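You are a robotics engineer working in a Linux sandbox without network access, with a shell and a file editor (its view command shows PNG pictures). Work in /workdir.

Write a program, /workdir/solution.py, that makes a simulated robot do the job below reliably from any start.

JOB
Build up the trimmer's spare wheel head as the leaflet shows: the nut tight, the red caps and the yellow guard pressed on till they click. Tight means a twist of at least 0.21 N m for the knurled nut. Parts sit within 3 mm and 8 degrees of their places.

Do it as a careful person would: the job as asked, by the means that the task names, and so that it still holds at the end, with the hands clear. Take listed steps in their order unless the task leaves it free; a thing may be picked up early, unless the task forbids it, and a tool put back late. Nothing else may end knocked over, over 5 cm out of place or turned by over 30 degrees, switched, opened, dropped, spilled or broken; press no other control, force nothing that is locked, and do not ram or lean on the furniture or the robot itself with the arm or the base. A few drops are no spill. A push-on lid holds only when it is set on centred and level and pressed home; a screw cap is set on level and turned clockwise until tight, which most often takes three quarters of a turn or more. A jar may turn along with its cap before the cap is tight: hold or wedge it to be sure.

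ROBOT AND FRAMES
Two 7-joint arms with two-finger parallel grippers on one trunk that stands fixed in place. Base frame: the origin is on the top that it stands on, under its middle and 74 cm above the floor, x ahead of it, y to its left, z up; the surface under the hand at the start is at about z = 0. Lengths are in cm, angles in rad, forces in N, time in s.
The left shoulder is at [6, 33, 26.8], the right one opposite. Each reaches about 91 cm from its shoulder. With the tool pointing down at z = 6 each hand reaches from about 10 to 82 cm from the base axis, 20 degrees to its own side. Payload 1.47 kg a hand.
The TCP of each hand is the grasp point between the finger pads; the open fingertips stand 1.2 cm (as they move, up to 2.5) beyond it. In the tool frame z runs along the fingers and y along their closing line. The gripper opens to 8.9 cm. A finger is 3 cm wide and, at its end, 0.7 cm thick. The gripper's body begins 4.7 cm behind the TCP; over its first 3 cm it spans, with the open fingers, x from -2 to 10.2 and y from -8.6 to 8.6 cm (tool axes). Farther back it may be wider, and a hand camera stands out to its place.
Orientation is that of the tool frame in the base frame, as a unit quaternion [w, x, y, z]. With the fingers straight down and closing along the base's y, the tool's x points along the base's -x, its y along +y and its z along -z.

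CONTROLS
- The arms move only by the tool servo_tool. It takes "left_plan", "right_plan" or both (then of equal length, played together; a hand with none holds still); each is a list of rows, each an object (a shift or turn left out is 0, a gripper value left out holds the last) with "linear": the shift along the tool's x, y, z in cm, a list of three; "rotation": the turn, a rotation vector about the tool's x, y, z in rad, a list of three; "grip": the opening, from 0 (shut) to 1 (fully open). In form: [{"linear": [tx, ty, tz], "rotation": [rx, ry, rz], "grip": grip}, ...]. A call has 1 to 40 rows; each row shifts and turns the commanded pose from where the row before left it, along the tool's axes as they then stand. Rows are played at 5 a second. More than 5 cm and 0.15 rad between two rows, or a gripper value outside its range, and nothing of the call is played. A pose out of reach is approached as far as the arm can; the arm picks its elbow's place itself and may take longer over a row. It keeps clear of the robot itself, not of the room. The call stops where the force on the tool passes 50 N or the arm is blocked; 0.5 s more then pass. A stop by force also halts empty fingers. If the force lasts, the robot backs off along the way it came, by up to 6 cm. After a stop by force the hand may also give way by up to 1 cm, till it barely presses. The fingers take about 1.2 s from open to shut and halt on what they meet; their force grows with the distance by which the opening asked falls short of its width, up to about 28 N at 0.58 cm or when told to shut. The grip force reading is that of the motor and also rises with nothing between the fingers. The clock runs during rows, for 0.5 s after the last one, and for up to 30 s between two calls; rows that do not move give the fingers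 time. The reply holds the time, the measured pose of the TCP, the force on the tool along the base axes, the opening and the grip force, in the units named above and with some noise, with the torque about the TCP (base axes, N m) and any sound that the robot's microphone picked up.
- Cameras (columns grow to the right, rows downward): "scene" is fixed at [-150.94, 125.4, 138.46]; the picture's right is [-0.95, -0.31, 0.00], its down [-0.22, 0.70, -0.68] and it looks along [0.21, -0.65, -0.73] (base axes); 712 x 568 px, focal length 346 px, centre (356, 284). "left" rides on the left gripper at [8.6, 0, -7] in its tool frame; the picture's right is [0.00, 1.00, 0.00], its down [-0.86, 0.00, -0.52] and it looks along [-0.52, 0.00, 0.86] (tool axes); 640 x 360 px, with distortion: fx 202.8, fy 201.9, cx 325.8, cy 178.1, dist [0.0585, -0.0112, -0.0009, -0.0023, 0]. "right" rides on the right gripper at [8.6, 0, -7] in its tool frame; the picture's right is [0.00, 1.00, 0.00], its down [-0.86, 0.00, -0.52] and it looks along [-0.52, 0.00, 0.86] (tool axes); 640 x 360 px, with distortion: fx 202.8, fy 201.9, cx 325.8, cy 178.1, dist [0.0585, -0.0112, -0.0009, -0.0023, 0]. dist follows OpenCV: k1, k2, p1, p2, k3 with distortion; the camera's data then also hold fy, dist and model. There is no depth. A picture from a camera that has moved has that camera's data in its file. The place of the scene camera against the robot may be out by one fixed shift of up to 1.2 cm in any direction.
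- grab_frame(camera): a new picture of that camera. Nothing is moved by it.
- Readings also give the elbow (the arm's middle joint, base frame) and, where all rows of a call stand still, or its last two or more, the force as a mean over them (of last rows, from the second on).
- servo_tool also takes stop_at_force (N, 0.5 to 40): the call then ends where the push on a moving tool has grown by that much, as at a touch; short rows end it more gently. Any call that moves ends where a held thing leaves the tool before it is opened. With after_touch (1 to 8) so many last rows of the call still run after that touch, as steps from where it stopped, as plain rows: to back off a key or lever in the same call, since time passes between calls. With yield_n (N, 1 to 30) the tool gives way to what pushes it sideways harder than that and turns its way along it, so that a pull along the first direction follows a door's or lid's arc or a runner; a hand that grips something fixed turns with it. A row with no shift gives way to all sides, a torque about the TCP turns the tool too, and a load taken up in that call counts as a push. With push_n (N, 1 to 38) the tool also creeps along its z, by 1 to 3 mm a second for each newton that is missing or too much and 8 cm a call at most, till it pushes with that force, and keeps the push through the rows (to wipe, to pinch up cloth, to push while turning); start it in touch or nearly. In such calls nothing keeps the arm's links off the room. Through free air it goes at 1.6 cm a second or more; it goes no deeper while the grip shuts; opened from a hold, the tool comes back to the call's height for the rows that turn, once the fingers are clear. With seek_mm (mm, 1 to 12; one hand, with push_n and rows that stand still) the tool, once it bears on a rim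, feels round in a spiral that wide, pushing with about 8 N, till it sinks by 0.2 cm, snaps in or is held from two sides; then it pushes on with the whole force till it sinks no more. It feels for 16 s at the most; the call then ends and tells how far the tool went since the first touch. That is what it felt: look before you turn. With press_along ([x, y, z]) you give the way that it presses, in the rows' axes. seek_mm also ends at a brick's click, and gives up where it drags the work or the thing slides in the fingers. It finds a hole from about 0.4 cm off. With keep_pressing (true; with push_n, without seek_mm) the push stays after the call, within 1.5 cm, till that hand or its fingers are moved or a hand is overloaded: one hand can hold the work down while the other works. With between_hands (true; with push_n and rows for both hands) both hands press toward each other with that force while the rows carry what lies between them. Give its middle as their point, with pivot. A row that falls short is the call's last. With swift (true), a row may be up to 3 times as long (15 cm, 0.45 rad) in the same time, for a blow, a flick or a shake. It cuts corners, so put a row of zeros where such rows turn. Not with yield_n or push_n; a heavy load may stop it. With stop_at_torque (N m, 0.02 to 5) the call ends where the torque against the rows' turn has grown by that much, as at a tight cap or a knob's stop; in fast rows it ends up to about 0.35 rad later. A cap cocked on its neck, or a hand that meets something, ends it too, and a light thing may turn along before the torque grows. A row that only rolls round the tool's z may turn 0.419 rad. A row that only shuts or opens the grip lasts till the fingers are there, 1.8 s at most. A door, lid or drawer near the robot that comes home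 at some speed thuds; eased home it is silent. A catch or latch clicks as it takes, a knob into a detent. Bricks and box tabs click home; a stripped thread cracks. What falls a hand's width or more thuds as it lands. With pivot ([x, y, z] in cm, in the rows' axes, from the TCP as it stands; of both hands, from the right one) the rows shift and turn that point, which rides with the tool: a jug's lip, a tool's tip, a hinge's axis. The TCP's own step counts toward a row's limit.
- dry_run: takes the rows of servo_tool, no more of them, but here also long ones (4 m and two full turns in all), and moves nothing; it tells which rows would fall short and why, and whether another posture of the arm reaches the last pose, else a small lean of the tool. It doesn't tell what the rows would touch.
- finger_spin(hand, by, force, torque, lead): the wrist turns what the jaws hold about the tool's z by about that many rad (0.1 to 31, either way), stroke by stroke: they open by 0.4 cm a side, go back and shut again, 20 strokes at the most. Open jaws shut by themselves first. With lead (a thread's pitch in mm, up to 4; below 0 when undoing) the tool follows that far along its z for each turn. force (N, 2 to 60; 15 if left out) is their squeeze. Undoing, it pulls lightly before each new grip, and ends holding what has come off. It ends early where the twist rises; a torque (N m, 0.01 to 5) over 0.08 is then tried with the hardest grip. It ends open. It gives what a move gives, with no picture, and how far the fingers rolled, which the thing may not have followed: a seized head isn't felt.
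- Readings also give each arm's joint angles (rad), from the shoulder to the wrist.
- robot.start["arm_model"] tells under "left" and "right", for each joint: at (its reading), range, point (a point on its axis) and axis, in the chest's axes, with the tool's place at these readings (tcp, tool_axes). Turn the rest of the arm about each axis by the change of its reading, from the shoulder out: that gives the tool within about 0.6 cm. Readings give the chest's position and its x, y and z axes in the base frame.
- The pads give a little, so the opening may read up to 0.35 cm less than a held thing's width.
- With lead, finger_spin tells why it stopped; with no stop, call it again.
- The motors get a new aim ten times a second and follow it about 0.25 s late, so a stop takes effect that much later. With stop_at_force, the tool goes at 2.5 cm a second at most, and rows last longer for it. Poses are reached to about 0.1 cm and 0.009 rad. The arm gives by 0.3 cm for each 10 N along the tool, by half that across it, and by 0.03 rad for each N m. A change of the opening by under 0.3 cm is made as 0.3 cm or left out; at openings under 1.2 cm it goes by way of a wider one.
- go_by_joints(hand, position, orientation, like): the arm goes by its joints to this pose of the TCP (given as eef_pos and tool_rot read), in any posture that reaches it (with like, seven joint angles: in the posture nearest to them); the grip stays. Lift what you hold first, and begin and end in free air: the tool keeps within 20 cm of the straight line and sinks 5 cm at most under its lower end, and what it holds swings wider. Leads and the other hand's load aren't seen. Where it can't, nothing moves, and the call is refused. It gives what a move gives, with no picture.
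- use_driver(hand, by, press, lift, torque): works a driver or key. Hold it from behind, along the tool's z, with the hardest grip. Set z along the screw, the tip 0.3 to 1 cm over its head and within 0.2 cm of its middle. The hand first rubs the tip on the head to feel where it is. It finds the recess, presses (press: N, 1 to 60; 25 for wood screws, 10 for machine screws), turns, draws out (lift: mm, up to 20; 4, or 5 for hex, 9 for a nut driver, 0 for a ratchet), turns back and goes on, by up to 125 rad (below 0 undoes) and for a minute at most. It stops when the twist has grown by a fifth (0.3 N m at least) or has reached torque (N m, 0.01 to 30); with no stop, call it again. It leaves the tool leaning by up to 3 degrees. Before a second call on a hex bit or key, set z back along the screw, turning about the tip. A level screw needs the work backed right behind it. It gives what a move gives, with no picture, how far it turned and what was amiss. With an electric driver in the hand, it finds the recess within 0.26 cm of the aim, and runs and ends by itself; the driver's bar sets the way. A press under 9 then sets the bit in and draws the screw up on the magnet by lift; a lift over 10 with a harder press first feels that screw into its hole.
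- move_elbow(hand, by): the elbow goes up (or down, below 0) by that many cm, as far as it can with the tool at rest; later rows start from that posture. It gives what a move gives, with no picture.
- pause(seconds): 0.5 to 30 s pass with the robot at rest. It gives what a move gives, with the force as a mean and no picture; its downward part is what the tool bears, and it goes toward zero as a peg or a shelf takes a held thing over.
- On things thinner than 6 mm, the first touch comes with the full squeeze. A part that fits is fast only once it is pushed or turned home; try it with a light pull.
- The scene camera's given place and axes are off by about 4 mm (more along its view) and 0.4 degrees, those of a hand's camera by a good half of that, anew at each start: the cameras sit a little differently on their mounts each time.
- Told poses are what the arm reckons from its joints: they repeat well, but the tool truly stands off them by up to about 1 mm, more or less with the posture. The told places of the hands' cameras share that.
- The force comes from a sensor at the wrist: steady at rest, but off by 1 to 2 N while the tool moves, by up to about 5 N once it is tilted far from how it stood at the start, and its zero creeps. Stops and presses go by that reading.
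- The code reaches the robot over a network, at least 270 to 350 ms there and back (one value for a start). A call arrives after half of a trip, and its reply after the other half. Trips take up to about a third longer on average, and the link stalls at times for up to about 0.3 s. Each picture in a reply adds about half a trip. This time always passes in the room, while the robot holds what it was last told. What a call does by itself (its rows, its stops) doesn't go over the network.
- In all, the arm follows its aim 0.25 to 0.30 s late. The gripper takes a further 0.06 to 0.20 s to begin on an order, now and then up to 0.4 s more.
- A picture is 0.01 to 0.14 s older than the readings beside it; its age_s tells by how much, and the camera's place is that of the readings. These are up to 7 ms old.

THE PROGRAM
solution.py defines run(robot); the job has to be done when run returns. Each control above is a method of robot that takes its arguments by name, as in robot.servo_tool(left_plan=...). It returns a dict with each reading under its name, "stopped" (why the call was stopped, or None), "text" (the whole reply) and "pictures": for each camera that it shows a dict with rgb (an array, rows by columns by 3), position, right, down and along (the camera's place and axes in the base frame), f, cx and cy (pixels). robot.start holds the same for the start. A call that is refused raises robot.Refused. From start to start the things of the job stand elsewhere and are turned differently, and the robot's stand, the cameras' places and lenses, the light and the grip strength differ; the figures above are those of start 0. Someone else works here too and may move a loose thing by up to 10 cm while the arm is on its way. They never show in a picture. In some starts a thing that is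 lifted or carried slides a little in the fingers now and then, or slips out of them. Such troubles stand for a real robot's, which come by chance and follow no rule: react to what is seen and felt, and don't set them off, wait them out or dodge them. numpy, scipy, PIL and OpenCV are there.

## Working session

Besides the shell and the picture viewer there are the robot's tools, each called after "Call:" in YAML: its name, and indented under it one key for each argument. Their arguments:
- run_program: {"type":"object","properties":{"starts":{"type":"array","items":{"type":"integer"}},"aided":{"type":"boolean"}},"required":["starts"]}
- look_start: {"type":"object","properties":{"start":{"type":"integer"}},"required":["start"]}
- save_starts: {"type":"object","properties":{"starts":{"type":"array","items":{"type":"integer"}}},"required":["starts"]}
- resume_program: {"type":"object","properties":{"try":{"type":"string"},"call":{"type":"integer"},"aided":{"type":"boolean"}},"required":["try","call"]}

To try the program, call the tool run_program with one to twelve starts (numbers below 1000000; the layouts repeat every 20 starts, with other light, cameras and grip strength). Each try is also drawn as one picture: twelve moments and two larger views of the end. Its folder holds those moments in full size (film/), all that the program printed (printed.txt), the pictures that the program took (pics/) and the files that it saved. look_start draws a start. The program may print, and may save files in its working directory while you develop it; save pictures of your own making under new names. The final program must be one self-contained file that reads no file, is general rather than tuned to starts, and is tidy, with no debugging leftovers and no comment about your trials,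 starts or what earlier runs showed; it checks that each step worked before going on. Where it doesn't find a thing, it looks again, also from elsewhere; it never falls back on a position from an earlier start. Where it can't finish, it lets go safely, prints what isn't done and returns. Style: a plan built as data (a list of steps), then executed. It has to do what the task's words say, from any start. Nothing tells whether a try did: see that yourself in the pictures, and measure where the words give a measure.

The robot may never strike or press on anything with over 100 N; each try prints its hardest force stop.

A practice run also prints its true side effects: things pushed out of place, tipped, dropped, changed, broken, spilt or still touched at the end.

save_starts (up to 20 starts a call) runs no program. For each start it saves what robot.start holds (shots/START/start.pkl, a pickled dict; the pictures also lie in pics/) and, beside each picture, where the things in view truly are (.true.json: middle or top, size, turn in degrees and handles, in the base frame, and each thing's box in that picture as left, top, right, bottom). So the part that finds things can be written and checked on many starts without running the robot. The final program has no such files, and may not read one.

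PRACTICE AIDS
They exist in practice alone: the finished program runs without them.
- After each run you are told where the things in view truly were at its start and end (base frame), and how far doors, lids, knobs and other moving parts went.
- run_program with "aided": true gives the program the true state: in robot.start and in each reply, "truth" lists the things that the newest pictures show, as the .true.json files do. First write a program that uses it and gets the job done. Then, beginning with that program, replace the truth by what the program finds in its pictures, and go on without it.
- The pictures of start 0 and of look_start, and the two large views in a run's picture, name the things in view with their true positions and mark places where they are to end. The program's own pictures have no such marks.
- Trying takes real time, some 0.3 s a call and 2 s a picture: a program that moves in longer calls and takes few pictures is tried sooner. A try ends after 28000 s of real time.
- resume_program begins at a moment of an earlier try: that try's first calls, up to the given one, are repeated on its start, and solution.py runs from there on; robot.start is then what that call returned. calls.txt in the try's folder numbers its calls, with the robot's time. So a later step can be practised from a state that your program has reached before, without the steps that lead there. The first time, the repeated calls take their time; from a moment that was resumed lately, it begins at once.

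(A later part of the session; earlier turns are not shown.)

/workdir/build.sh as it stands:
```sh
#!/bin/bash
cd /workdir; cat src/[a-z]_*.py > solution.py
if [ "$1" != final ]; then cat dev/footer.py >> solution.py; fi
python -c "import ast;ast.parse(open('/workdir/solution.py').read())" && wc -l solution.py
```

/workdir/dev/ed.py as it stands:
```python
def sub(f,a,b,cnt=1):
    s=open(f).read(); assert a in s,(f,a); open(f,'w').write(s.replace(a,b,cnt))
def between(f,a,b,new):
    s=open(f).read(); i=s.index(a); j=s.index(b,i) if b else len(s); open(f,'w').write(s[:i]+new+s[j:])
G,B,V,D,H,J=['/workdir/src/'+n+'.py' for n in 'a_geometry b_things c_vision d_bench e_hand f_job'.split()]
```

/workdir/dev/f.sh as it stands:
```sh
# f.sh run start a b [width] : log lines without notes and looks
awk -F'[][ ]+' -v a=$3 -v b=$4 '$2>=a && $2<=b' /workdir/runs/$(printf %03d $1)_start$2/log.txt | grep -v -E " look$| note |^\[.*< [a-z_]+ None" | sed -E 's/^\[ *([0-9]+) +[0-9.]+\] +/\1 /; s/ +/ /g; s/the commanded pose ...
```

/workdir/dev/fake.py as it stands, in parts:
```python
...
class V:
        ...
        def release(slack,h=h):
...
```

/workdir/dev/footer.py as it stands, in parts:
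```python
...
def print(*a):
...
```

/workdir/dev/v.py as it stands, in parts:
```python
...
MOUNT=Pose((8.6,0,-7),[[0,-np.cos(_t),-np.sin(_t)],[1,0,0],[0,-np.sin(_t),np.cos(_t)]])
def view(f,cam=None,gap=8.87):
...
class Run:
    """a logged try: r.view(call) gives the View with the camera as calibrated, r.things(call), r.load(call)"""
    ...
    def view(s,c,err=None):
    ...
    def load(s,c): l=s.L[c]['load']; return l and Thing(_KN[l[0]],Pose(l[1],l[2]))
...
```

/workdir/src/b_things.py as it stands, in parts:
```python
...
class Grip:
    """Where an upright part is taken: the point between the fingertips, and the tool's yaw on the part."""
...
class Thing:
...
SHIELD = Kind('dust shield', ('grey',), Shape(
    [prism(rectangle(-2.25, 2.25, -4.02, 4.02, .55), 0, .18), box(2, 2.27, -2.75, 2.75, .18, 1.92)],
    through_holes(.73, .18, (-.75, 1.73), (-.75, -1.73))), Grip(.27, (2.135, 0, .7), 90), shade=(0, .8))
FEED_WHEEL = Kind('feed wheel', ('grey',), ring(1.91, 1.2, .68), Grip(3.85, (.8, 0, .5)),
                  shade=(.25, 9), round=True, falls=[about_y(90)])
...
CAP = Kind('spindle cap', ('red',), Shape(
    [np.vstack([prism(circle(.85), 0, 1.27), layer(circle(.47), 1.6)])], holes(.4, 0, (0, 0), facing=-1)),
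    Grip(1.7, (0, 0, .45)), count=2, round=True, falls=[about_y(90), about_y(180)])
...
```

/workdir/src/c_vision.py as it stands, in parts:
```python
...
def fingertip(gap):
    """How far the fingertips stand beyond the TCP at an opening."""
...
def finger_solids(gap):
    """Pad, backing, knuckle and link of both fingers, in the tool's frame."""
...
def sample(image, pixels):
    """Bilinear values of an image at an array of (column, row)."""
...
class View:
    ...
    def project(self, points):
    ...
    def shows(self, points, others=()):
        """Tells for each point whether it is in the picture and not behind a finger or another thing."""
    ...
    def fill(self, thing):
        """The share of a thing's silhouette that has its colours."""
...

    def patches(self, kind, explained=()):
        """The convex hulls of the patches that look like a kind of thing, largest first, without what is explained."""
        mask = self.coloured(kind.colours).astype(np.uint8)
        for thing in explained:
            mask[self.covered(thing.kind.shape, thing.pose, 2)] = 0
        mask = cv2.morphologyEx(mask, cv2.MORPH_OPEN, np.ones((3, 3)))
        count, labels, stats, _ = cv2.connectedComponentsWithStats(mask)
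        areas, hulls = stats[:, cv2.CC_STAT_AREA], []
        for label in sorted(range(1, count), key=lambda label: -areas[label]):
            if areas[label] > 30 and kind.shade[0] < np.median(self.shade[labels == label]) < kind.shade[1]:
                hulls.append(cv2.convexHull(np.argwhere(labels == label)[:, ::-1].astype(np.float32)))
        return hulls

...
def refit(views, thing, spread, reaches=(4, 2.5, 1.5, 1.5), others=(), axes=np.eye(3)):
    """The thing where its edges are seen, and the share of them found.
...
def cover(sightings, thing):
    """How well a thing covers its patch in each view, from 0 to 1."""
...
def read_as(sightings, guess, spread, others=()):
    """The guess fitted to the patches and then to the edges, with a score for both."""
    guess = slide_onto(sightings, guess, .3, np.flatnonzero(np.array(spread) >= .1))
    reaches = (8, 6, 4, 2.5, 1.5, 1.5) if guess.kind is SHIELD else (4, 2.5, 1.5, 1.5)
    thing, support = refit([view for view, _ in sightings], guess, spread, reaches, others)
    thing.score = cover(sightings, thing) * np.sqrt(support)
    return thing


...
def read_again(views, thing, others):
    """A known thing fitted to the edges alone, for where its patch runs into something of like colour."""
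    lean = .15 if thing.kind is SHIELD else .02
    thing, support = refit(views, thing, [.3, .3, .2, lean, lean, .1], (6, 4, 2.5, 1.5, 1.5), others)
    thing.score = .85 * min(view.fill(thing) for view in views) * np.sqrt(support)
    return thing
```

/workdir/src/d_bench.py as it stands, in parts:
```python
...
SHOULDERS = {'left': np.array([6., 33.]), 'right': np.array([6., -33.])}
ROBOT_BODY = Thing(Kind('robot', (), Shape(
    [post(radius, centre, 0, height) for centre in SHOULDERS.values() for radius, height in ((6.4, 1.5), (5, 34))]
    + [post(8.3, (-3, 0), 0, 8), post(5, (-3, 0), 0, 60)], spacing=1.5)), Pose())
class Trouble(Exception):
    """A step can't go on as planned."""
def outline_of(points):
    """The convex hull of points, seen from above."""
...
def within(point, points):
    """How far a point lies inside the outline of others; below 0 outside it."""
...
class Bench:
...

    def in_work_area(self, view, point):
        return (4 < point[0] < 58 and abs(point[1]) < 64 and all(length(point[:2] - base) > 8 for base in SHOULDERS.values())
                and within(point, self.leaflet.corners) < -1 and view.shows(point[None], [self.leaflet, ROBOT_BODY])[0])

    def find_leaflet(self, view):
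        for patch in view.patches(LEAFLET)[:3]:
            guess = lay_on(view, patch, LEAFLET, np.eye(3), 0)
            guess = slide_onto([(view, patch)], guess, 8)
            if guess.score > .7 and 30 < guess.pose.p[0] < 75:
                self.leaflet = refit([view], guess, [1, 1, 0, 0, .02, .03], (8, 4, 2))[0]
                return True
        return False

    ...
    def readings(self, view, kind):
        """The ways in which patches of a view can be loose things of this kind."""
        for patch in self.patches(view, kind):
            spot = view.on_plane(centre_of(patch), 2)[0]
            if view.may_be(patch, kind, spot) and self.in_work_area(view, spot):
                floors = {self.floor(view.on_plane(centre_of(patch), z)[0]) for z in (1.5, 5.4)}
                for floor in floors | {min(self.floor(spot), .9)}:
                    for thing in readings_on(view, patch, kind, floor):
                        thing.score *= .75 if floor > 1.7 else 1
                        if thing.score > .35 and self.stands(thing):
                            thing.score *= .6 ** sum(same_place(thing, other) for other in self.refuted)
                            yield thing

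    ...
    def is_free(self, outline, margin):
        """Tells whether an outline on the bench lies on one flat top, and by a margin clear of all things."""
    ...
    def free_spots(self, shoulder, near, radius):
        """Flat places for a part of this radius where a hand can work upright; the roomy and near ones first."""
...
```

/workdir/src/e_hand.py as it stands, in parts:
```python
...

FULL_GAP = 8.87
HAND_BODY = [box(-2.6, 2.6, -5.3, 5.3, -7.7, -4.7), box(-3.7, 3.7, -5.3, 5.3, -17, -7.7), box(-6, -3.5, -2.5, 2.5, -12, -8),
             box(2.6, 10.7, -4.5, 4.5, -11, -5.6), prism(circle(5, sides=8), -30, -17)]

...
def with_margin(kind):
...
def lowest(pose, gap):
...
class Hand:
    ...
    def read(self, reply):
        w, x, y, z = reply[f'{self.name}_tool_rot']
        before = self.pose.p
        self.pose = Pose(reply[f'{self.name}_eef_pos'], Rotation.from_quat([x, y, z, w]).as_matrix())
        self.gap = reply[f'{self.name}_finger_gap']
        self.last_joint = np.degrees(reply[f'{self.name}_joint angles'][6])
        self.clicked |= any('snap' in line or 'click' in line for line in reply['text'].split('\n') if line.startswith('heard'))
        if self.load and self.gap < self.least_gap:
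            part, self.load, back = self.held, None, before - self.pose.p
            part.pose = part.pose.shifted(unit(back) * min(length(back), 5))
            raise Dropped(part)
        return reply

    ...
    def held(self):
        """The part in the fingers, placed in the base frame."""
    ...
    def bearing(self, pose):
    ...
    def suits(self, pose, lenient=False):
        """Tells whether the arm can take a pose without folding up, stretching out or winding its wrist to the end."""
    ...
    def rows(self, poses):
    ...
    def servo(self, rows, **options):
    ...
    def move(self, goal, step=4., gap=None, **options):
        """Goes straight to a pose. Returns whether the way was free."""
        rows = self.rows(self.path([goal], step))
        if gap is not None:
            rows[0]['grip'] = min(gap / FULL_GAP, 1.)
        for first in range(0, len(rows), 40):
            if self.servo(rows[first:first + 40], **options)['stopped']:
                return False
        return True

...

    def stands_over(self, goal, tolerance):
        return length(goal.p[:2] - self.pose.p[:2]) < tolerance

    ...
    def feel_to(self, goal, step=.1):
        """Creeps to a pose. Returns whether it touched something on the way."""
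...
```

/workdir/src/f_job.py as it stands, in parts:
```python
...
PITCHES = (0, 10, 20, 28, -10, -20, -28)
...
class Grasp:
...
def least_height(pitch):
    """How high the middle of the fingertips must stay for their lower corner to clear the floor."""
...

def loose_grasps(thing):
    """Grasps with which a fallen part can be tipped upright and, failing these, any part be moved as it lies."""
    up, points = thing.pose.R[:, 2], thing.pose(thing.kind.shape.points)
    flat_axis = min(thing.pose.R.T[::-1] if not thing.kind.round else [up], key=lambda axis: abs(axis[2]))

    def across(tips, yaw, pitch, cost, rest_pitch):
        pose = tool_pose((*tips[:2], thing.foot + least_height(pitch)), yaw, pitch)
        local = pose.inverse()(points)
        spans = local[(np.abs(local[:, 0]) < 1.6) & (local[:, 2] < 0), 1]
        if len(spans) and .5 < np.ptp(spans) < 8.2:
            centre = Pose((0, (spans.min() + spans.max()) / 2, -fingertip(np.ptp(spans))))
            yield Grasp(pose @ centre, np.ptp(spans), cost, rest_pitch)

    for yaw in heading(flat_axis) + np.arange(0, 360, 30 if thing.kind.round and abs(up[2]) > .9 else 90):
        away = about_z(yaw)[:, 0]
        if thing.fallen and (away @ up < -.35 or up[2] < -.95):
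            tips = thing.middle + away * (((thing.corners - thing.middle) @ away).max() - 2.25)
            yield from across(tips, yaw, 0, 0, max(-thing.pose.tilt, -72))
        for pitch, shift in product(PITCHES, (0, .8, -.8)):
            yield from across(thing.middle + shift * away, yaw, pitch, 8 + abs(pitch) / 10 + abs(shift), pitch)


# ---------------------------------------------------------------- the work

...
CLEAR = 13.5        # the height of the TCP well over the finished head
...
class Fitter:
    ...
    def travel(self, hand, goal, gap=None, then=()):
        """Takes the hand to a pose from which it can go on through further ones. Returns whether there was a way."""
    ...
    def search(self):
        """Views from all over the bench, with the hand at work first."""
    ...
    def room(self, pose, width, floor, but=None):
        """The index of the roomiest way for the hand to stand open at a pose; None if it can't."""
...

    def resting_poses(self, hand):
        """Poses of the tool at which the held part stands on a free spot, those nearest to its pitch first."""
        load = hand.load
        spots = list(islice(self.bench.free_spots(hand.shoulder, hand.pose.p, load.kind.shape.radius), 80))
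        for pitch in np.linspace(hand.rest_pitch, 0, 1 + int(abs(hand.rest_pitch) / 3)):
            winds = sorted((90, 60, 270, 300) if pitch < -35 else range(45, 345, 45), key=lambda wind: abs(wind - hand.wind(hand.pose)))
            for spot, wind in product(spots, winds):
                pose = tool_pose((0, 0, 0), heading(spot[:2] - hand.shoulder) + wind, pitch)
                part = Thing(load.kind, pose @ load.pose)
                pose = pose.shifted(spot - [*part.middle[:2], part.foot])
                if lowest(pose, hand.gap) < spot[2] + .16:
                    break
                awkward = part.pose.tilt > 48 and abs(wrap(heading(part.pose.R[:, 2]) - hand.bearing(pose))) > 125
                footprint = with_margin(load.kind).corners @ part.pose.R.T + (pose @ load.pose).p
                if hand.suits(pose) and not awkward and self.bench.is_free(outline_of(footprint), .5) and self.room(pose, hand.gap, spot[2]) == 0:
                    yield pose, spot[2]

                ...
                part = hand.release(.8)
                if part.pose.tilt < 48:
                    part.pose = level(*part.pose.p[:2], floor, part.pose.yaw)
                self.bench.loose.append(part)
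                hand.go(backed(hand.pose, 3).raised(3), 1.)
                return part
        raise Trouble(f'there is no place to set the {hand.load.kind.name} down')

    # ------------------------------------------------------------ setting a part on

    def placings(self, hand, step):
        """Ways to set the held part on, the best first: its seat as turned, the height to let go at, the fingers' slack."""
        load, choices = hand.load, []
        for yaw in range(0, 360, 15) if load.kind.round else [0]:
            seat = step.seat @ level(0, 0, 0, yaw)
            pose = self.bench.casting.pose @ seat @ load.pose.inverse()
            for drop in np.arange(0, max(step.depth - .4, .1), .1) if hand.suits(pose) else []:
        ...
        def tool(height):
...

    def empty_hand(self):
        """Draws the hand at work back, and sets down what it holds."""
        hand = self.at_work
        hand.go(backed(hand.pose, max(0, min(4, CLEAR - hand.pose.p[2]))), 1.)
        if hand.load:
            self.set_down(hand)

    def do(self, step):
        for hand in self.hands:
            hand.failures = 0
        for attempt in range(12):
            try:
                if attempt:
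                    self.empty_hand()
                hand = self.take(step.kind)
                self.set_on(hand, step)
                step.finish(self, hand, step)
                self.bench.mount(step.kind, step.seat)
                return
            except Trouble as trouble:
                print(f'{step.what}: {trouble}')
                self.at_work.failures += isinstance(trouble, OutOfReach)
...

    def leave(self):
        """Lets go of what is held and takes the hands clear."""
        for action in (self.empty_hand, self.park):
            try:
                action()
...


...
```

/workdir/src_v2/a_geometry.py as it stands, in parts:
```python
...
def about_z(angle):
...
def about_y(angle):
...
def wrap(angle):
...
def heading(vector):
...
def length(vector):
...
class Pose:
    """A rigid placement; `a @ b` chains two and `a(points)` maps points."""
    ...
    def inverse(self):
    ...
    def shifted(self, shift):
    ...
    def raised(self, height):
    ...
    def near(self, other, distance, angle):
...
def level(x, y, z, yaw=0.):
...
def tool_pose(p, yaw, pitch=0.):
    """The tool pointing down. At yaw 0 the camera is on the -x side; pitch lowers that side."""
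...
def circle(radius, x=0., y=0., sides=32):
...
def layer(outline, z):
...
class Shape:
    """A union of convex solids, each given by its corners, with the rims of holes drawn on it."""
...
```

View /tmp/a.png

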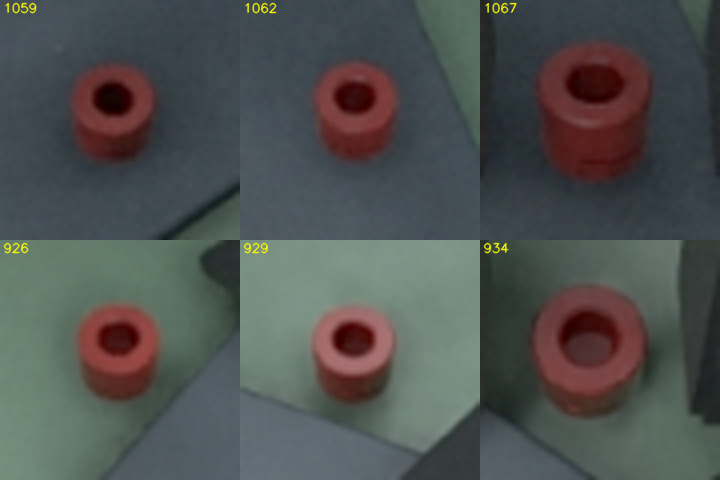

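```bash
cd /workdir; cat > /tmp/c2.py <<'E'
exec(open('/workdir/dev/loc.py').read().split("if __name__")[0])
def ratio(v,t):
    top=t.middle+[0,0,.8]
    inner=v.project(top+layer(circle(.22,sides=12),0)); outer=v.project(t.middle+layer(circle(.65,sides=16),.7))
    a=sample(v.image,inner[:,None])[:,0].sum(1); b=sample(v.image,outer[:,None])[:,0].sum(1)
    return np.median(a)/np.median(b)
up=[];dn=[]
for run in (18,15,14):
  for d in sorted(glob.glob(f'/workdir/runs/{run:03d}_start*')):
    st=int(d.split('start')[-1]); r=Run(run,st)
    for l in r.log:
        m=re.search(r'> close_on \[\w+ <spindle cap \[(.*?)\] y\S+ t(\S+) s(\S+)>',l)
        if not m or float(m[2])>30: continue
        c=int(l[1:].split()[0]); p=np.array([float(x) for x in m[1].split()])
        tr=[t for x in r.T if c<=x[0]<c+8 for t in x[6] if t[0]=='spindle cap' and length(np.array(t[1])-p)<3]
        if not tr: continue
        t=Thing(CAP,Pose(p)); cs=[k for k in r.calls if k<c][-2:]
        (dn if tr[0][3]>150 else up).append([round(float(ratio(r.view(k),t)),2) for k in cs])
print(np.sort(np.ravel(up))); print(np.sort(np.ravel(dn)))
E
python /tmp/c2.py
```

```text
[0.97 0.98 0.99 1.05 1.07 1.09 1.09 1.11 1.11 1.11 1.11 1.12 1.12 1.13 1.14 1.14 1.15 1.15 1.16 1.16 1.16 1.16 1.17 1.18 1.19 1.19 1.2  1.2  1.2  1.21 1.21 1.22 1.22 1.22 1.22 1.23 1.23 1.23 1.23
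 1.24 1.24 1.24 1.25 1.25 1.26 1.26 1.26 1.27 1.27 1.28 1.28 1.28 1.28 1.29 1.29 1.29 1.3  1.3  1.3  1.3  1.31 1.31 1.31 1.32 1.34 1.35 1.36 1.36 1.36 1.38 1.38 1.38 1.38 1.38 1.39 1.39 1.4  1.4
 1.4  1.41 1.41 1.41 1.42 1.43 1.43 1.44 1.45 1.46 1.47 1.51]
[0.16 0.17 0.17 0.18 0.19 0.2  0.2  0.2  0.22 0.22 0.22 0.22 0.23 0.23 0.23 0.23 0.23 0.24 0.25 0.25 0.25 0.25 0.26 0.26 0.27 0.28 0.29 0.29 0.29 0.29 0.3  0.3  0.31 0.32 0.32 0.35 0.37 0.38 0.45
 0.58]
```

```bash
cd /workdir; dev/f.sh 18 92 1312 1353 200; python - <<'E'
exec(open('/workdir/dev/v.py').read())
r=Run(18,92)
for x in r.T:
    if 1312<=x[0]<=1353: print(x[0],[t[1:] for t in x[6] if t[0]=='finger guard'],end='; ')
E
```

```text
1312 l servo 2 T([36.13 35.93 8.24] y-108.0 l[ 0.1 -0.1]) F [0.1, -1.2, -1.7] gap 7.2 j [ 1.7 1.3 -1.8 0.3] 
1312 > close_on [left <finger guard [35.407 33.814 3.147] y71.9 t89.2 s0.69> G(T([36.1 35.96 3.3 ] y-108.0 l[0. 0.]) gap7.2 sd-72False c1.1) [v1305 v1308]]
1313 l servo 1 T([36.08 36. 6.33] y-108.0 l[ 0.2 -0.1]) F [0.0, -1.4, -1.7] gap 7.2 j [ 1.7 1.3 -1.7 0.2] 
1314 l servo 8 {'stop_at_force': 4} T([36.08 35.95 3.28] y-108.0 l[ 0.2 -0.1]) F [-0.1, -1.2, -1.8] gap 7.2 j [ 1.7 1.2 -1.6 0.2] 
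1315 refit close_on <finger guard [35.412 33.799 3.154] y72.2 t89.2 s0.69> d [ 0.005 -0.016 0.006] [-0. 0. 0.3] sup0.55 fill [1.0]
1315 refit close_on <finger guard [35.409 33.81 3.171] y72.1 t89.4 s0.69> d [ 0.002 -0.005 0.023] [-0.1 0.1 0.1] sup0.60 fill [0.89, 0.66, 1.0]
1316 l servo 1 T([36.05 35.96 3.31] y-108.0 l[-0.1 -0.1]) F [-0.5, -1.3, -1.6] gap 5.59 j [ 1.7 1.2 -1.6 0.2] 
1317 l servo 4 T([36.12 35.96 4.82] y-108.0 l[-0.2 -0. ]) F [-0.2, -1.3, -2.4] gap 5.59 j [ 1.7 1.3 -1.7 0.2] 
1317 > set_down [left]
1319 l servo 12 T([31.95 31.92 6.37] y-92.5 l[-0.2 69.4]) F [-1.7, 0.1, 0.3] gap 5.59 j [ 2.2 1.3 -1.2 1.9] 
1320 l servo 3 T([31.95 31.92 6.11] y-92.2 l[ 0.4 68.9]) F [-1.8, 0.2, 0.4] gap 5.59 j [ 2.2 1.3 -1.2 1.9] ["left hand out of reach, : row 2 (row 2: the arm would meet the robot's body; short by 0.4 c
1321 l servo 2 T([31.94 31.93 6.12] y-92.2 l[ 0.3 69. ]) F [-1.8, 0.3, 0.5] gap 5.59 j [ 2.2 1.3 -1.2 1.9] ["left hand out of reach, : row 1 (row 1: the arm would meet the robot's body; short by 0.5 c
1322 l servo 18 {'stop_at_force': 4} T([31.94 31.93 6.12] y-92.2 l[ 0.3 69. ]) F [-1.8, 0.2, 0.6] gap 5.59 j [ 2.2 1.3 -1.2 1.9] 
1323 l servo 1 T([31.94 31.93 6.12] y-92.2 l[ 0.3 69. ]) F [-1.9, 0.1, 0.8] gap 7.25 j [ 2.2 1.3 -1.2 1.9] 
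1324 l servo 5 T([31.85 29.13 10.25] y-92.3 l[ 0.4 69. ]) F [-1.5, 0.3, 0.8] gap 7.25 j [ 2.3 1.2 -1.3 1.9] 
1324 < set_down <finger guard [31.922 31.259 0.9 ] y87.6 t0.0 s1.00> cpu0.3 
1324 > inspect [left <finger guard [31.922 31.259 0.9 ] y87.6 t0.0 s1.00>]
1326 l servo 12 T([31.95 31.23 11.01] y-71.7 l[-0.5 0.2]) F [-0.1, -1.2, -2.0] gap 7.25 j [ 2.4 0.8 -2.3 1.4] 
1327 l servo 1 T([31.92 31.23 11. ] y-71.7 l[0. 0.]) F [-0.1, -1.0, -2.0] gap 8.88 j [ 2.4 0.8 -2.3 1.4] 
1330 l servo 10 T([31.93 31.24 11. ] y-144.1 l[-0.1 -0.2]) F [0.0, -1.2, -2.3] gap 8.88 j [ 2.6 0.7 -2.5 0.3] 
1331 < inspect [<finger guard [31.687 31.064 0.747] y85.5 t56.5 s0.70> [v1328 v1331]] cpu4.6 
1333 l servo 18 T([31.55 30.12 8.5 ] y85.2 l[ 0.1 -0.1]) F [-0.5, -1.1, -1.7] gap 7.29 j [ 2.6 0.6 -2.4 -2. ] 
1333 > close_on [left <finger guard [31.687 31.064 0.747] y85.5 t56.5 s0.70> G(T([31.59 30.09 3.48] y85.3 l[0. 0.]) gap7.2 sd-56.49751486289781False c0.9) [v1328 v1331]]
1334 l servo 1 T([31.53 30. 6.48] y85.3 l[ 0.2 -0.2]) F [-0.2, -1.1, -1.7] gap 7.29 j [ 2.6 0.5 -2.4 -2. ] 
1335 l servo 8 {'stop_at_force': 4} T([31.67 30.06 3.5 ] y85.2 l[-0.3 0.1]) F [-0.3, -1.0, -1.8] gap 7.29 j [ 2.6 0.4 -2.3 -2. ] 
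1336 refit close_on <finger guard [31.692 31.03 0.688] y84.6 t56.5 s0.70> d [ 0.006 -0.034 -0.059] [ 0. 0. -0.9] sup0.60 fill [1.0]
1336 refit close_on <finger guard [31.665 31.04 0.69 ] y84.8 t56.7 s0.70> d [-0.022 -0.025 -0.057] [ 0.2 0.3 -0.5] sup0.64 fill [1.0, 0.99, 1.0]
1337 l servo 1 T([31.68 30.07 3.52] y85.2 l[-0.3 0.1]) F [0.2, -1.0, -1.7] gap 5.59 j [ 2.6 0.4 -2.3 -2. ] 
1338 l servo 3 T([31.68 30.11 5.02] y85.2 l[-0.3 0.1]) F [-0.4, -1.1, -2.2] gap 5.59 j [ 2.6 0.4 -2.3 -2. ] 
1338 > set_down [left]
1340 l servo 7 T([33.42 47.31 5.24] y115.0 l[ 0.1 21.8]) F [0.3, -0.6, -2.9] gap 5.59 j [ 2. 0.1 -2.6 -2.4] 
1341 l servo 3 T([33.4 47.12 3.98] y115.0 l[ 0.1 21.8]) F [0.6, -0.7, -2.7] gap 5.59 j [ 2. 0. -2.6 -2.4] 
1342 l servo 11 {'stop_at_force': 4} T([33.5 47.31 2.8 ] y114.9 l[ 0. 22.5]) F [0.7, -0.6, -2.3] gap 5.59 j [ 2. -0. -2.6 -2.4] ["stopped in row 11 (left hand): the force on the tool changed by as muc
1343 l servo 1 T([33.49 47.3 2.8 ] y114.9 l[ 0. 22.5]) F [0.6, -0.8, -2.5] gap 7.25 j [ 2. -0. -2.6 -2.4] 
1344 l servo 6 T([33.03 48.32 8.57] y115.0 l[-0. 22.4]) F [0.7, -0.8, -2.7] gap 7.25 j [ 1.9 0.2 -2.6 -2.4] 
1344 < set_down <finger guard [33.575 47.145 0. ] y114.9 t0.0 s1.00> cpu0.3 
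1344 > inspect [left <finger guard [33.575 47.145 0. ] y114.9 t0.0 s1.00>]
1346 l servo 4 T([33.53 47.09 10.07] y107.8 l[-0.1 -0.3]) F [-0.1, -1.2, -1.9] gap 7.25 j [ 2. 0.4 -2.4 -2. ] 
1347 l servo 1 T([33.54 47.11 10.08] y107.8 l[-0. -0.2]) F [0.0, -1.0, -1.8] gap 8.88 j [ 2. 0.4 -2.4 -2. ] 
1350 l servo 10 T([33.6 47.14 10.14] y-179.5 l[ 0.2 -0.1]) F [-0.2, -1.2, -1.9] gap 8.88 j [ 1.7 0.5 -2.2 -0.9] 
1351 < inspect [<finger guard [33.86 46.529 -0.29 ] y113.9 t58.1 s0.62> [v1348 v1351]] cpu3.2 
1353 l servo 9 T([34.23 45.57 7.32] y113.8 l[-0.1 0.2]) F [0.0, -1.0, -1.6] gap 7.2 j [ 1.9 0.3 -2.3 -1.9] 
1353 > close_on [left <finger guard [33.86 46.529 -0.29 ] y113.9 t58.1 s0.62> G(T([34.29 45.59 2.36] y114.1 l[0. 0.]) gap7.2 sd-58.14012914949888False c0.6) [v1348 v1351]]
1312 [([36.1, 35.8, 3.2], -18.0, 90)]; 1313 [([36.1, 35.8, 3.2], -18.0, 90)]; 1314 [([36.1, 35.8, 3.2], -18.0, 90)]; 1315 [([36.1, 35.8, 3.2], -18.0, 90)]; 1316 [([36.0, 35.8, 3.2], -18.0, 90)]; 1317 [([36.1, 35.8, 4.7], -18.0, 90)]; 1318 [([36.1, 35.8, 4.7], -18.0, 90)]; 1319 [([31.9, 32.0, 6.2], -2.0, 21)]; 1320 [([31.9, 32.0, 5.9], -2.0, 21)]; 1321 [([31.9, 32.0, 5.9], -2.0, 21)]; 1322 [([31.9, 32.0, 5.9], -2.0, 21)]; 1323 [([31.5, 29.2, 1.8], -5.0, 57)]; 1324 [([31.5, 29.2, 1.8], -5.0, 57)]; 1325 [([31.5, 29.2, 1.8], -5.0, 57)]; 1326 [([31.5, 29.2, 1.8], -5.0, 57)]; 1327 [([31.5, 29.2, 1.8], -5.0, 57)]; 1328 [([31.5, 29.2, 1.8], -5.0, 57)]; 1329 [([31.5, 29.2, 1.8], -5.0, 57)]; 1330 [([31.5, 29.2, 1.8], -5.0, 57)]; 1331 [([31.5, 29.2, 1.8], -5.0, 57)]; 1332 [([31.5, 29.2, 1.8], -5.0, 57)]; 1333 [([31.5, 29.2, 1.8], -5.0, 57)]; 1334 [([31.5, 29.2, 1.8], -5.0, 57)]; 1335 [([31.5, 29.2, 1.8], -5.0, 57)]; 1336 [([31.5, 29.2, 1.8], -5.0, 57)]; 1337 [([31.6, 29.1, 1.8], -6.0, 57)]; 1338 [([31.6, 29.1, 3.3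], -6.0, 57)]; 1339 [([31.6, 29.2, 3.3], -6.0, 57)]; 1340 [([34.0, 45.9, 4.0], 24.0, 35)]; 1341 [([34.0, 45.7, 2.8], 24.0, 35)]; 1342 [([34.1, 45.9, 1.6], 24.0, 35)]; 1343 [([34.6, 44.8, 0.9], 24.0, 57)]; 1344 [([34.6, 44.8, 0.9], 24.0, 57)]; 1345 [([34.6, 44.8, 0.9], 24.0, 57)]; 1346 [([34.6, 44.8, 0.9], 24.0, 57)]; 1347 [([34.6, 44.8, 0.9], 24.0, 57)]; 1348 [([34.6, 44.8, 0.9], 24.0, 57)]; 1349 [([34.6, 44.8, 0.9], 24.0, 57)]; 1350 [([34.6, 44.8, 0.9], 24.0, 57)]; 1351 [([34.6, 44.8, 0.9], 24.0, 57)]; 1352 [([34.6, 44.8, 0.9], 24.0, 57)]; 1353 [([34.6, 44.8, 0.9], 24.0, 57)]; 
```

```bash
cd /workdir; dev/f.sh 18 87 96 101 330; echo; dev/f.sh 18 84 1540 1550 330; python - <<'E'
exec(open('/workdir/dev/v.py').read())
r=Run(18,92); last=None
for x in r.T:
    p=[t[1:] for t in x[6] if t[0]=='spare pinch wheel']
    if x[0]>325 and p and p!=last: print(x[0],p); last=p
E
ls runs/018_start92; grep -i "pinch" runs/018_start92/*.txt | grep -v log.txt | tail -3 | cut -c1-300
```

```text
96 r servo 4 T([18.84 -7.44 4.28] y8.7 l[ 0.3 -0.3]) F [0.2, -0.6, -0.8] gap 1.27 j [ 2.2 -0.5 -1.3 -1.6] 
96 > set_down [right]
98 r servo 10 T([15.76 -7.76 5.56] y11.6 l[-0.1 64.1]) F [0.1, -0.3, -0.4] gap 0.0 j [ 2.7 -1.1 -2. -2.1] ['stopped in row 10 (right hand): the held thing left the tool; 
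98 PRINT bush on the left spindle: the flanged bush slipped out of the fingers
98 > empty_hand []
99 r servo 4 T([19.23 -7.03 7.37] y11.8 l[-0.1 63.9]) F [-0.1, -0.5, -0.4] gap 0.0 j [ 2.7 -1.1 -1.9 -2.1] 
99 > inspect [right <flanged bush [18.129 -7.593 0. ] y-168.0 t0.0 s1.00>]
101 r servo 11 T([18.22 -7.64 8.9 ] y-0.1 l[0. 0.]) F [0.6, -0.5, -0.6] gap 0.0 j [ 2. -0.6 -1. -1.5] 

1540 l servo 4 T([17.47 7.91 12.54] y-178.6 l[ 0.1 -0.1]) F [0.0, 0.7, 0.1] gap 1.67 j [ 0.6 -0.6 0.6 0.8] 
1541 l servo 9 T([31.97 24.08 12.47] y-131.6 l[-0.3 -0.1]) F [-0.2, 0.8, 0.1] gap 1.67 j [-0. -0.6 0.4 1. ] 
1542 l servo 17 T([31.94 24.05 12.41] y-77.1 l[-0. 68.8]) F [0.0, 0.0, 0.4] gap 1.67 j [-1.2 -0.9 1.9 2.3] 
1543 l servo 13 T([15.09 -3.02 12.47] y-133.9 l[ 0.3 69.3]) F [0.4, 0.4, 0.3] gap 1.67 j [-1.3 -0.6 3. 2.7] 
1544 l servo 3 T([14.95 -3.04 5.46] y-134.2 l[-0.2 68.9]) F [0.6, 0.3, 0.3] gap 1.67 j [-1.3 -0.7 3. 2.8] 
1545 l servo 3 T([15.07 -2.89 4.22] y-134.2 l[-0.2 69. ]) F [0.2, 0.6, 0.3] gap 1.67 j [-1.3 -0.8 3. 2.8] 
1546 l servo 12 {'stop_at_force': 4} T([15. -2.96 3.09] y-134.2 l[-0.2 68.9]) F [0.0, 0.6, 1.2] gap 1.67 j [-1.3 -0.8 3. 2.8] ["stopped in row 11 (left hand): the force on the tool changed by as much as was asked; "]
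1547 l servo 1 T([15. -2.96 3.09] y-134.2 l[-0.2 68.9]) F [0.1, 0.2, 0.6] gap 3.27 j [-1.3 -0.8 3. 2.8] 
1548 l servo 5 T([13.41 -4.58 6.42] y-134.2 l[-0.2 68.9]) F [0.2, 0.3, 0.5] gap 3.27 j [-1.3 -0.8 3. 2.7] ['stops so far: 1', "stopped in row 5 (left hand): the arm was blocked (arm near the robot's body); "]
1548 PRINT red cap pressed on the left spindle: the left hand was stopped on its way
1548 > empty_hand []
1549 l servo 4 T([13.42 -4.55 6.41] y-134.2 l[-0.2 68.9]) F [0.4, 0.2, 0.3] gap 3.27 j [-1.3 -0.8 3. 2.7] ["left hand out of reach, : row 1 (row 1: the arm would meet the robot's body; short by 1.0 cm and 0.0 rad)", 'stops so far: 1']
1550 l servo 5 T([13.42 -4.55 6.41] y-134.2 l[-0.2 68.9]) F [0.2, 0.3, 0.3] gap 3.27 j [-1.3 -0.8 3. 2.7] ["left hand out of reach, : row 1 (row 1: the arm would meet the robot's body; short by 0.8 cm and 0.0 rad)", 'stops so far: 1']
1550 PRINT red cap pressed on the left spindle: the left hand fell short of its aim
1550 PRINT GAVE UP spindle cap
1550 > empty_hand []
326 [([31.4, -22.8, 18.4], 75.0, 0)]
327 [([37.7, -24.7, 18.3], 68.0, 0)]
328 [([36.1, -22.1, 21.8], -161.0, 93)]
329 [([36.1, -21.9, 10.7], -161.0, 93)]
330 [([47.3, -20.1, 1.4], 141.0, 89)]
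331 [([68.3, -31.7, 1.4], 150.0, 90)]
calls.txt
dev.pkl
film
film.png
log.txt
pics
printed.txt
solution.py
runs/018_start92/printed.txt:954 no pinch wheel was where it had been seen
runs/018_start92/printed.txt:1017 no pinch wheel was where it had been seen
runs/018_start92/printed.txt:1017 GAVE UP pinch wheel
```

View /workdir/start0/pics/000_scene.png

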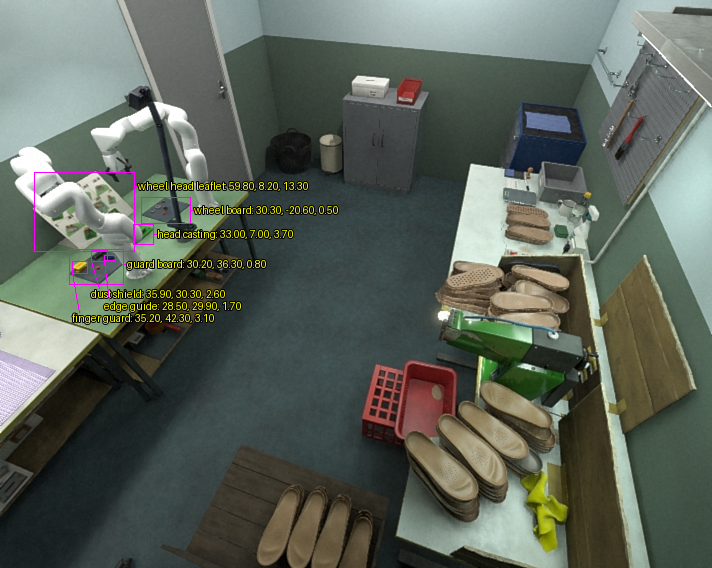

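```bash
cd /workdir; cat > /tmp/cov.py <<'E'
exec(open('/workdir/dev/v.py').read())
import json
d=json.load(open('/workdir/start0/pics/000_scene.json'))
P=np.array(d['position']); R=np.array([d['right'],d['down'],d['along']]).T
for px in ((105,333),(0,286),(247,196),(160,176),(40,240)):
    ray=R@[(px[0]-d['cx'])/d['f'],(px[1]-d['cy'])/d['f'],1]; print(px,(P-ray*P[2]/ray[2]).round(0))
r=Run(18,84); v=r.view(r.calls[10]); v.fingers=Shape(finger_solids(8.87),spacing=20)
xs=np.arange(-12,76,4); ys=np.arange(-76,80,4); pts=np.array([(x,y,.8) for x in xs for y in ys],float)
def cov(rows,middle=5):
    best=np.full(len(pts),99.)
    for x,z,yaw,yy in rows:
        for side in (1,-1):
            for y in yy:
                v.tool=tool_pose((x,middle+y*side,z),yaw*side); v.camera=v.tool@MOUNT
                s=v.shows(pts,[ROBOT_BODY]); dep=(pts-v.camera.p)@v.camera.R[:,2]
                best=np.minimum(best,np.where(s,dep,99))
    for x,row in zip(xs[::-1],best.reshape(len(xs),-1)[::-1]): print('%3d'%x,''.join('.' if b>60 else str(int(b//10)) for b in row[::-1]))
cov(((31, 24, 90, (-4, 14, 32)), (26, 20, 0, (0, 20, 36)), (32, 20, 180, (0, 20, 36))))
E
python /tmp/cov.py
```

```text
(105, 333) [-6. 70.  0.]
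(0, 286) [73. 63.  0.]
(247, 196) [-10. -56.   0.]
(160, 176) [ 68. -60.   0.]
(40, 240) [87. 27.  0.]
 72 544444333323333223323233323333344444555
 68 444444333322233223322233223333344444444
 64 444444333322232222322232223333344444444
 60 444444333322232222322232223333344444444
 56 444444333322232222322232223333344444444
 52 444444333322232222322232223333344444444
 48 333333333322232222222232223333333333333
 44 332222222222222222222222222222222223333
 40 322222222222222222222222222222222223333
 36 222222222222222222222222222222222222333
 32 222222222222222222222222222222222222225
 28 222222222222222222222222222222222222225
 24 222222222222222222222222222222222222235
 20 322222222222222222222222222222222222333
 16 322222222222222222222222222222222223333
 12 33333333332.232222322232223.33333333333
  8 3333333333...3222232223222...3333333333
  4 4444443333...32222...23222...4344444444
  0 4444443334..332222...232223..4444444444
 -4 44444433344333222.....3222344.444444444
 -8 444444333433333223...433223344444444444
-12 444444334433333343...433333344444444.44
```

```bash
cd /workdir; rm -rf src_v3; cp -r src src_v3; python - <<'E'
exec(open('dev/ed.py').read())
# things
sub(B,"Grip(.27, (2.135, 0, .7), 90), shade=(0, .8))","Grip(.27, (2.135, 0, .7), 90),\n    shade=(0, .8), falls=[about_y(-157)])")
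# vision: the cap's hole
sub(V,'''    def patches(self, kind, explained=()):''','''    def belies(self, thing):
        """Tells whether a cap read as standing on one end shows the other; only its underside has a dark hole."""
        if thing.kind is not CAP or abs(thing.pose.R[2, 2]) < .9:
            return False
        rings = [thing.middle + layer(circle(radius, sides=12), .75) for radius in (.22, .65)]
        middle, rim = [np.median(sample(self.image, self.project(ring)).sum(1)) for ring in rings]
        return (middle < .75 * rim) != thing.fallen

    def patches(self, kind, explained=()):''')
sub(V,'''    thing, support = refit([view for view, _ in sightings], guess, spread, reaches, others)
    thing.score = cover(sightings, thing) * np.sqrt(support)
''','''    views = [view for view, _ in sightings]
    thing, support = refit(views, guess, spread, reaches, others)
    thing.score = cover(sightings, thing) * np.sqrt(support) * .7 ** sum(view.belies(thing) for view in views)
''')
sub(V,"    thing.score = .85 * min(view.fill(thing) for view in views) * np.sqrt(support)","    thing.score = .85 * min(view.fill(thing) * (not view.belies(thing)) for view in views) * np.sqrt(support)")
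# bench: wider area for loose things
between(D,"    def in_work_area(","    def find_leaflet",'''    def in_work_area(self, view, point, beyond=0):
        """Tells whether a point is in sight and in front of the robot, or no more than so far beyond that area."""
        return (4 - beyond < point[0] < 58 + beyond and abs(point[1]) < 64 + beyond
                and all(length(point[:2] - base) > 8 for base in SHOULDERS.values())
                and within(point, self.leaflet.corners) < -1 and view.shows(point[None], [self.leaflet, ROBOT_BODY])[0])

''')
sub(D,"self.in_work_area(view, spot):\n                floors","self.in_work_area(view, spot, beyond=12):\n                floors")
sub(D,"thing.score *= .75 if floor > 1.7 else 1","thing.score *= 1 if floor < 1.7 and self.in_work_area(view, spot) else .75")
# hand
sub(H,"        if self.load and self.gap < self.least_gap:","        if self.load and (self.gap < self.least_gap or SLIPPED in reply['text']):")
sub(H,"FULL_GAP = 8.87\n","FULL_GAP = 8.87\nSLIPPED = 'the held thing left the tool'\n")
between(H,"            if self.servo(rows[first:first + 40]","    def stands_over",'''            reply = self.servo(rows[first:first + 40], **options)
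            if reply['stopped']:
                return SLIPPED in reply['text']
        return True

    def go(self, goal, step=4., gap=None):
        """A move through free air. Where it fails, the hand goes back the way it came."""
        start = self.pose
        for _ in range(3):
            free = self.move(goal, step, gap)
            if not free or self.pose.near(goal, .4, 3):
                break
        if not (free and self.pose.near(goal, 1.5, 8)):
            self.move(start, step)
            raise Trouble(f'the {self.name} hand did not get through')

''')
# job
between(J,"def loose_grasps(thing):","# ---------------------------------------------------------------- the work",'''def steepest_rest(load, gap, pitch):
    """The tool's pitch, as near as may be to a given one, at which the held part meets the floor before the hand."""
    for pitch in np.linspace(pitch, 0, 1 + int(abs(pitch) / 2)):
        pose = tool_pose((0, 0, 0), 0, pitch)
        if lowest(pose, gap) > Thing(load.kind, pose @ load.pose).foot + .16:
            break
    return pitch


def loose_grasps(thing):
    """Grasps with which a fallen part can be tipped upright and, failing these, any part be moved as it lies."""
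    up, points = thing.pose.R[:, 2], thing.pose(thing.kind.shape.points)
    flat_axis = min(thing.pose.R.T[::-1] if not thing.kind.round else [up], key=lambda axis: abs(axis[2]))
    underside = points[points[:, 2] < thing.foot + 1] - thing.middle

    def across(tips, yaw, pitch, cost, tipping=0):
        pose = tool_pose((*tips[:2], thing.foot + least_height(pitch)), yaw, pitch)
        local = pose.inverse()(points)
        spans = local[(np.abs(local[:, 0]) < 1.6) & (local[:, 2] < 0), 1]
        if len(spans) and .5 < np.ptp(spans) < 8.2:
            centre = Pose((0, (spans.min() + spans.max()) / 2, -fingertip(np.ptp(spans))))
            yield Grasp(pose @ centre, np.ptp(spans), cost, max(pitch - tipping, -72))

    for yaw in heading(flat_axis) + np.arange(0, 360, 30 if thing.kind.round and abs(up[2]) > .9 else 90):
        away = about_z(yaw)[:, 0]
        if thing.fallen and (away @ up < -.25 or up[2] < -.98):
            tips = thing.middle + away * ((underside @ away).max() - 2.25)
            yield from across(tips, yaw, 20 if thing.kind is SHIELD else 0, 0, thing.pose.tilt)
        for pitch, shift in product(PITCHES, (0, .8, -.8)):
            yield from across(thing.middle + shift * away, yaw, pitch, 8 + abs(pitch) / 10 + abs(shift))


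''')
between(J,"    def resting_poses(self, hand):","    # ------------------------------------------------------------ setting a part on",'''    def resting_poses(self, hand, pitch):
        """Poses of the tool at this pitch in which the held part stands on a free spot, each with the floor's height."""
        load, steep = hand.load, pitch < -35
        winds = sorted((90, 60, 270, 300) if steep else range(45, 345, 45), key=lambda wind: abs(wind - hand.wind(hand.pose)))
        spots = self.bench.free_spots(hand.shoulder, hand.pose.p, load.kind.shape.radius)
        for spot, wind in product(islice((spot for spot in spots if spot[0] > 21 or not steep), 120), winds):
            pose = tool_pose((0, 0, 0), heading(spot[:2] - hand.shoulder) + wind, pitch)
            part = Thing(load.kind, pose @ load.pose)
            pose = pose.shifted(spot - [*part.middle[:2], part.foot])
            awkward = part.pose.tilt > 48 and abs(wrap(heading(part.pose.R[:, 2]) - hand.bearing(pose))) > 125
            footprint = (pose @ load.pose)(with_margin(load.kind).corners)
            if hand.suits(pose) and not awkward and self.bench.is_free(outline_of(footprint), .5) and self.room(pose, hand.gap, spot[2]) == 0:
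                yield pose, spot[2]

    def set_down(self, hand):
        """Stands the held part on a free spot, tipped as far as the arm can, and returns it."""
        steepest = steepest_rest(hand.load, hand.gap, hand.rest_pitch)
        for pitch in (steepest, .85 * steepest, 0):
            for pose, floor in islice(self.resting_poses(hand, pitch), 0, 48, 3):
                if self.travel(hand, pose.raised(2.5), then=[pose]):
                    hand.move(pose.raised(1.2), .6)
                    if hand.feel_to(pose.raised(-.6), .15):
                        return self.let_go(hand, floor)
                    hand.move(pose.raised(2.5), 1.)
        raise Trouble(f'there is no place to set the {hand.load.kind.name} down')

    def let_go(self, hand, floor):
        part = hand.release(.8)
        if part.pose.tilt < 48:
            part.pose = level(*part.pose.p[:2], floor, part.pose.yaw)
        self.bench.loose.append(part)
        hand.move(hand.pose.raised(5), 1.)
        return part

''')
between(J,"    def empty_hand(self):","    def do(self, step):",'''    def empty_hand(self):
        """Lifts the hand at work, and sets down what it holds."""
        hand = self.at_work
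        hand.move(hand.pose.raised(np.clip(CLEAR - hand.pose.p[2], 0, 4)), 1.)
        if hand.load:
            self.set_down(hand)

''')
between(J,"        for action in (self.empty_hand, self.park):","            try:",'''        def lower_and_open():
            hand = self.at_work
            if hand.load:
                hand.feel_to(hand.pose.raised(-hand.held.foot - .5), .4)
                self.let_go(hand, hand.held.foot)

        for action in (self.empty_hand, lower_and_open, self.park):
''')
E
./build.sh; grep -n "sample(" src/*.py | head; cat dev/fake.py | head -50
```

```text
1706 solution.py
src/c_vision.py:18:def sample(image, pixels):
src/c_vision.py:71:        tints = sample(tint, self.project(spots[self.shows(spots)]))
src/c_vision.py:131:        middle, rim = [np.median(sample(self.image, self.project(ring)).sum(1)) for ring in rings]
src/c_vision.py:179:        colours = sum(sample(self.view.image, line + side * self.along[:, None]) for side in (-1, 0, 1)) / 3
# planner test without physics or pictures:  fake.py first step [seed]
import sys,json,glob,time,numpy as np
for _f in sorted(glob.glob('/workdir/src/[a-z]_*.py')): exec(compile(open(_f).read(),_f,'exec'))
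np.set_printoptions(precision=1,suppress=True,linewidth=200)
KN={k.name:k for k in PARTS}; KN['spare feed wheel']=FEED_WHEEL; KN['spare pinch wheel']=PINCH_WHEEL
class Fake:
    class Refused(Exception): pass
    def __init__(s):
        s.P={'left':tool_pose((31,24,26),0),'right':tool_pose((29,-48,24),-90)}; s.g={'left':8.87,'right':8.87}; s.t=0; s.width=0; s.floorstop=None; s.n=0
        s.start=s.rep(); s.start['pictures']={h:dict(position=[0,0,0],right=[1,0,0],down=[0,1,0],along=[0,0,1]) for h in s.P}
    def rep(s,st=None):
        r={'text':'heard: snap rose to the torque every row is in reach','stopped':st}
        for h,P in s.P.items():
            x,y,z,w=Rotation.from_matrix(P.R).as_quat(); wind=(attitude(P)[0]-heading(P.p[:2]-SHOULDERS[h]))%360
            r.update({h+'_eef_pos':P.p,h+'_tool_rot':[w,x,y,z],h+'_finger_gap':s.g[h],h+'_joint angles':[0]*6+[np.radians(wind-180)*(1 if h=='left' else -1)],h+'_contact_force':[0,0,0]})
        return r
    def servo_tool(s,**k):
        h='left' if 'left_plan' in k else 'right'; s.n+=1
        for r in k[h+'_plan']:
            assert length(np.array(r.get('linear',[0,0,0])))<=5 and length(np.array(r.get('rotation',[0,0,0])))<=.15
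            s.P[h]=s.P[h]@Pose(r.get('linear',[0,0,0]),turn(r.get('rotation',[0,0,0]))); s.t+=.2
            if 'grip' in r: s.g[h]=max(r['grip']*8.87,s.width)
        s.t+=.9; return s.rep('touch' if 'stop_at_force' in k and s.g[h]==0 else None)
    def dry_run(s,**k): return s.rep()
    def finger_spin(s,**k): return s.rep()
def world(L,rng=None):
    T=json.load(open(f'/workdir/runs/{8+L//10:03d}_start{L}/truth.json')); B=Bench()
    for t in T:
        c=t['centre']; P=level(c[0],c[1],t['foot_top_z'][0],t['yaw']+90); n=t['name']
        if n=='head casting': B.casting=Thing(CASTING,P)
        elif 'leaflet' in n: B.leaflet=Thing(LEAFLET,P@Pose((-9.3,0,0)))
        elif n in('wheel board','guard board'):
            B.boards.append(Thing(BOARD,P))
            if n[0]=='g': B.loose.append(Thing(BLOCK,P@Pose((5.8,-4.5,.9))))
        elif n in KN:
            if t['tilt']:
                import pickle; P=Pose(*pickle.load(open('/workdir/dev/odd.pkl','rb'))[L]); P=P.raised((0 if t['tilt']>90 else .9)-Thing(KN[n],P).corners[:,2].min())
            B.loose.append(Thing(KN[n],P))
    return B
class V:
    pass
def setup(L,rng=None):
    R=Fake(); F=Fitter(R); F.bench=world(L); F.at_work=F.hands[0]; F.ev=[]
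    F.bench.note=lambda v:None
    for h in F.hands:
        def look(h=h):
            v=V(); v.camera=h.pose@Pose((8.6,0,-7)); return v
        h.look=look; h.camera.mount=Pose((8.6,0,-7))
    F.bench.locate=lambda views,e:min([t for t in F.bench.loose if t.kind is e.kind],key=lambda t:length(t.middle-e.middle))
    globals()['refit']=lambda views,thing,*a,**k:(Thing(thing.kind,thing.pose),1.)
```

```bash
cd /workdir; grep -h "left the tool" runs/*/log.txt | sed -E 's/.*servo ([0-9]+) +(\{[^}]*\})?.*gap ([0-9.]+) .*(stopped in row [0-9]+).*/\1 \2 gap \3 \4/' | head -40; sed -n 50,90p dev/fake.py
```

```text
12  gap 0.0 stopped in row 6
4  gap 0.0 stopped in row 4
9  gap 0.0 stopped in row 7
9  gap 0.0 stopped in row 6
12  gap 0.0 stopped in row 9
5  gap 0.0 stopped in row 5
3  gap 0.0 stopped in row 3
10  gap 0.0 stopped in row 10
7  gap 0.0 stopped in row 7
1  gap 0.0 stopped in row 1
7  gap 0.0 stopped in row 7
    globals()['refit']=lambda views,thing,*a,**k:(Thing(thing.kind,thing.pose),1.)
    V.fill=lambda s,t:1.
    co=F.close_on
    def close_on(hand,thing,grasp,views):
        R.width=grasp.width; y,l=attitude(grasp.pose); r=co(hand,thing,grasp,views)
        F.ev.append(f"{hand.name[0]}:{thing.kind.name.split()[-1 if 'wheel' not in thing.kind.name else 0]}"+(f"/p{-np.degrees(l[1]):.0f}" if abs(l[1])>.01 else '')+(f"/s{(grasp.gap-R.width)/2:.2f}" if grasp.gap-R.width<1.5 else '')+(f'/w{grasp.width:.1f}' if thing.pose.tilt>30 else '')); return r
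    F.close_on=close_on
    rel=Hand.release
    for h in F.hands:
        def release(slack,h=h):
            R.width=0; t=rel(h,slack)
            if t.pose.p[2]<3: F.ev.append(f"down{t.pose.p[:2]}t{t.pose.tilt:.0f}w{h.wind(h.pose):.0f}")
            return t
        h.release=release
    return R,F
if __name__=='__main__':
  for L in range(int(sys.argv[1]),20,int(sys.argv[2])):
    R,F=setup(L); t0=time.time()
    if len(sys.argv)>3:
        pp=F.placings
        def p2(h,s):
            rs=pp(h,s); r=rs[0]; F.ev.append(f"[y{attitude(r[0]@h.load.pose.inverse())[0]:.0f} d{r[1]:.1f} s{r[2]}]"); return rs
        F.placings=p2
    try:
        for st in PLAN: F.do(st)
        F.leave()
    except Trouble as e: F.ev.append('TROUBLE '+str(e))
    print(L,f'sim{R.t:.0f} n{R.n} cpu{time.time()-t0:.0f}',' '.join(F.ev),flush=True)
```

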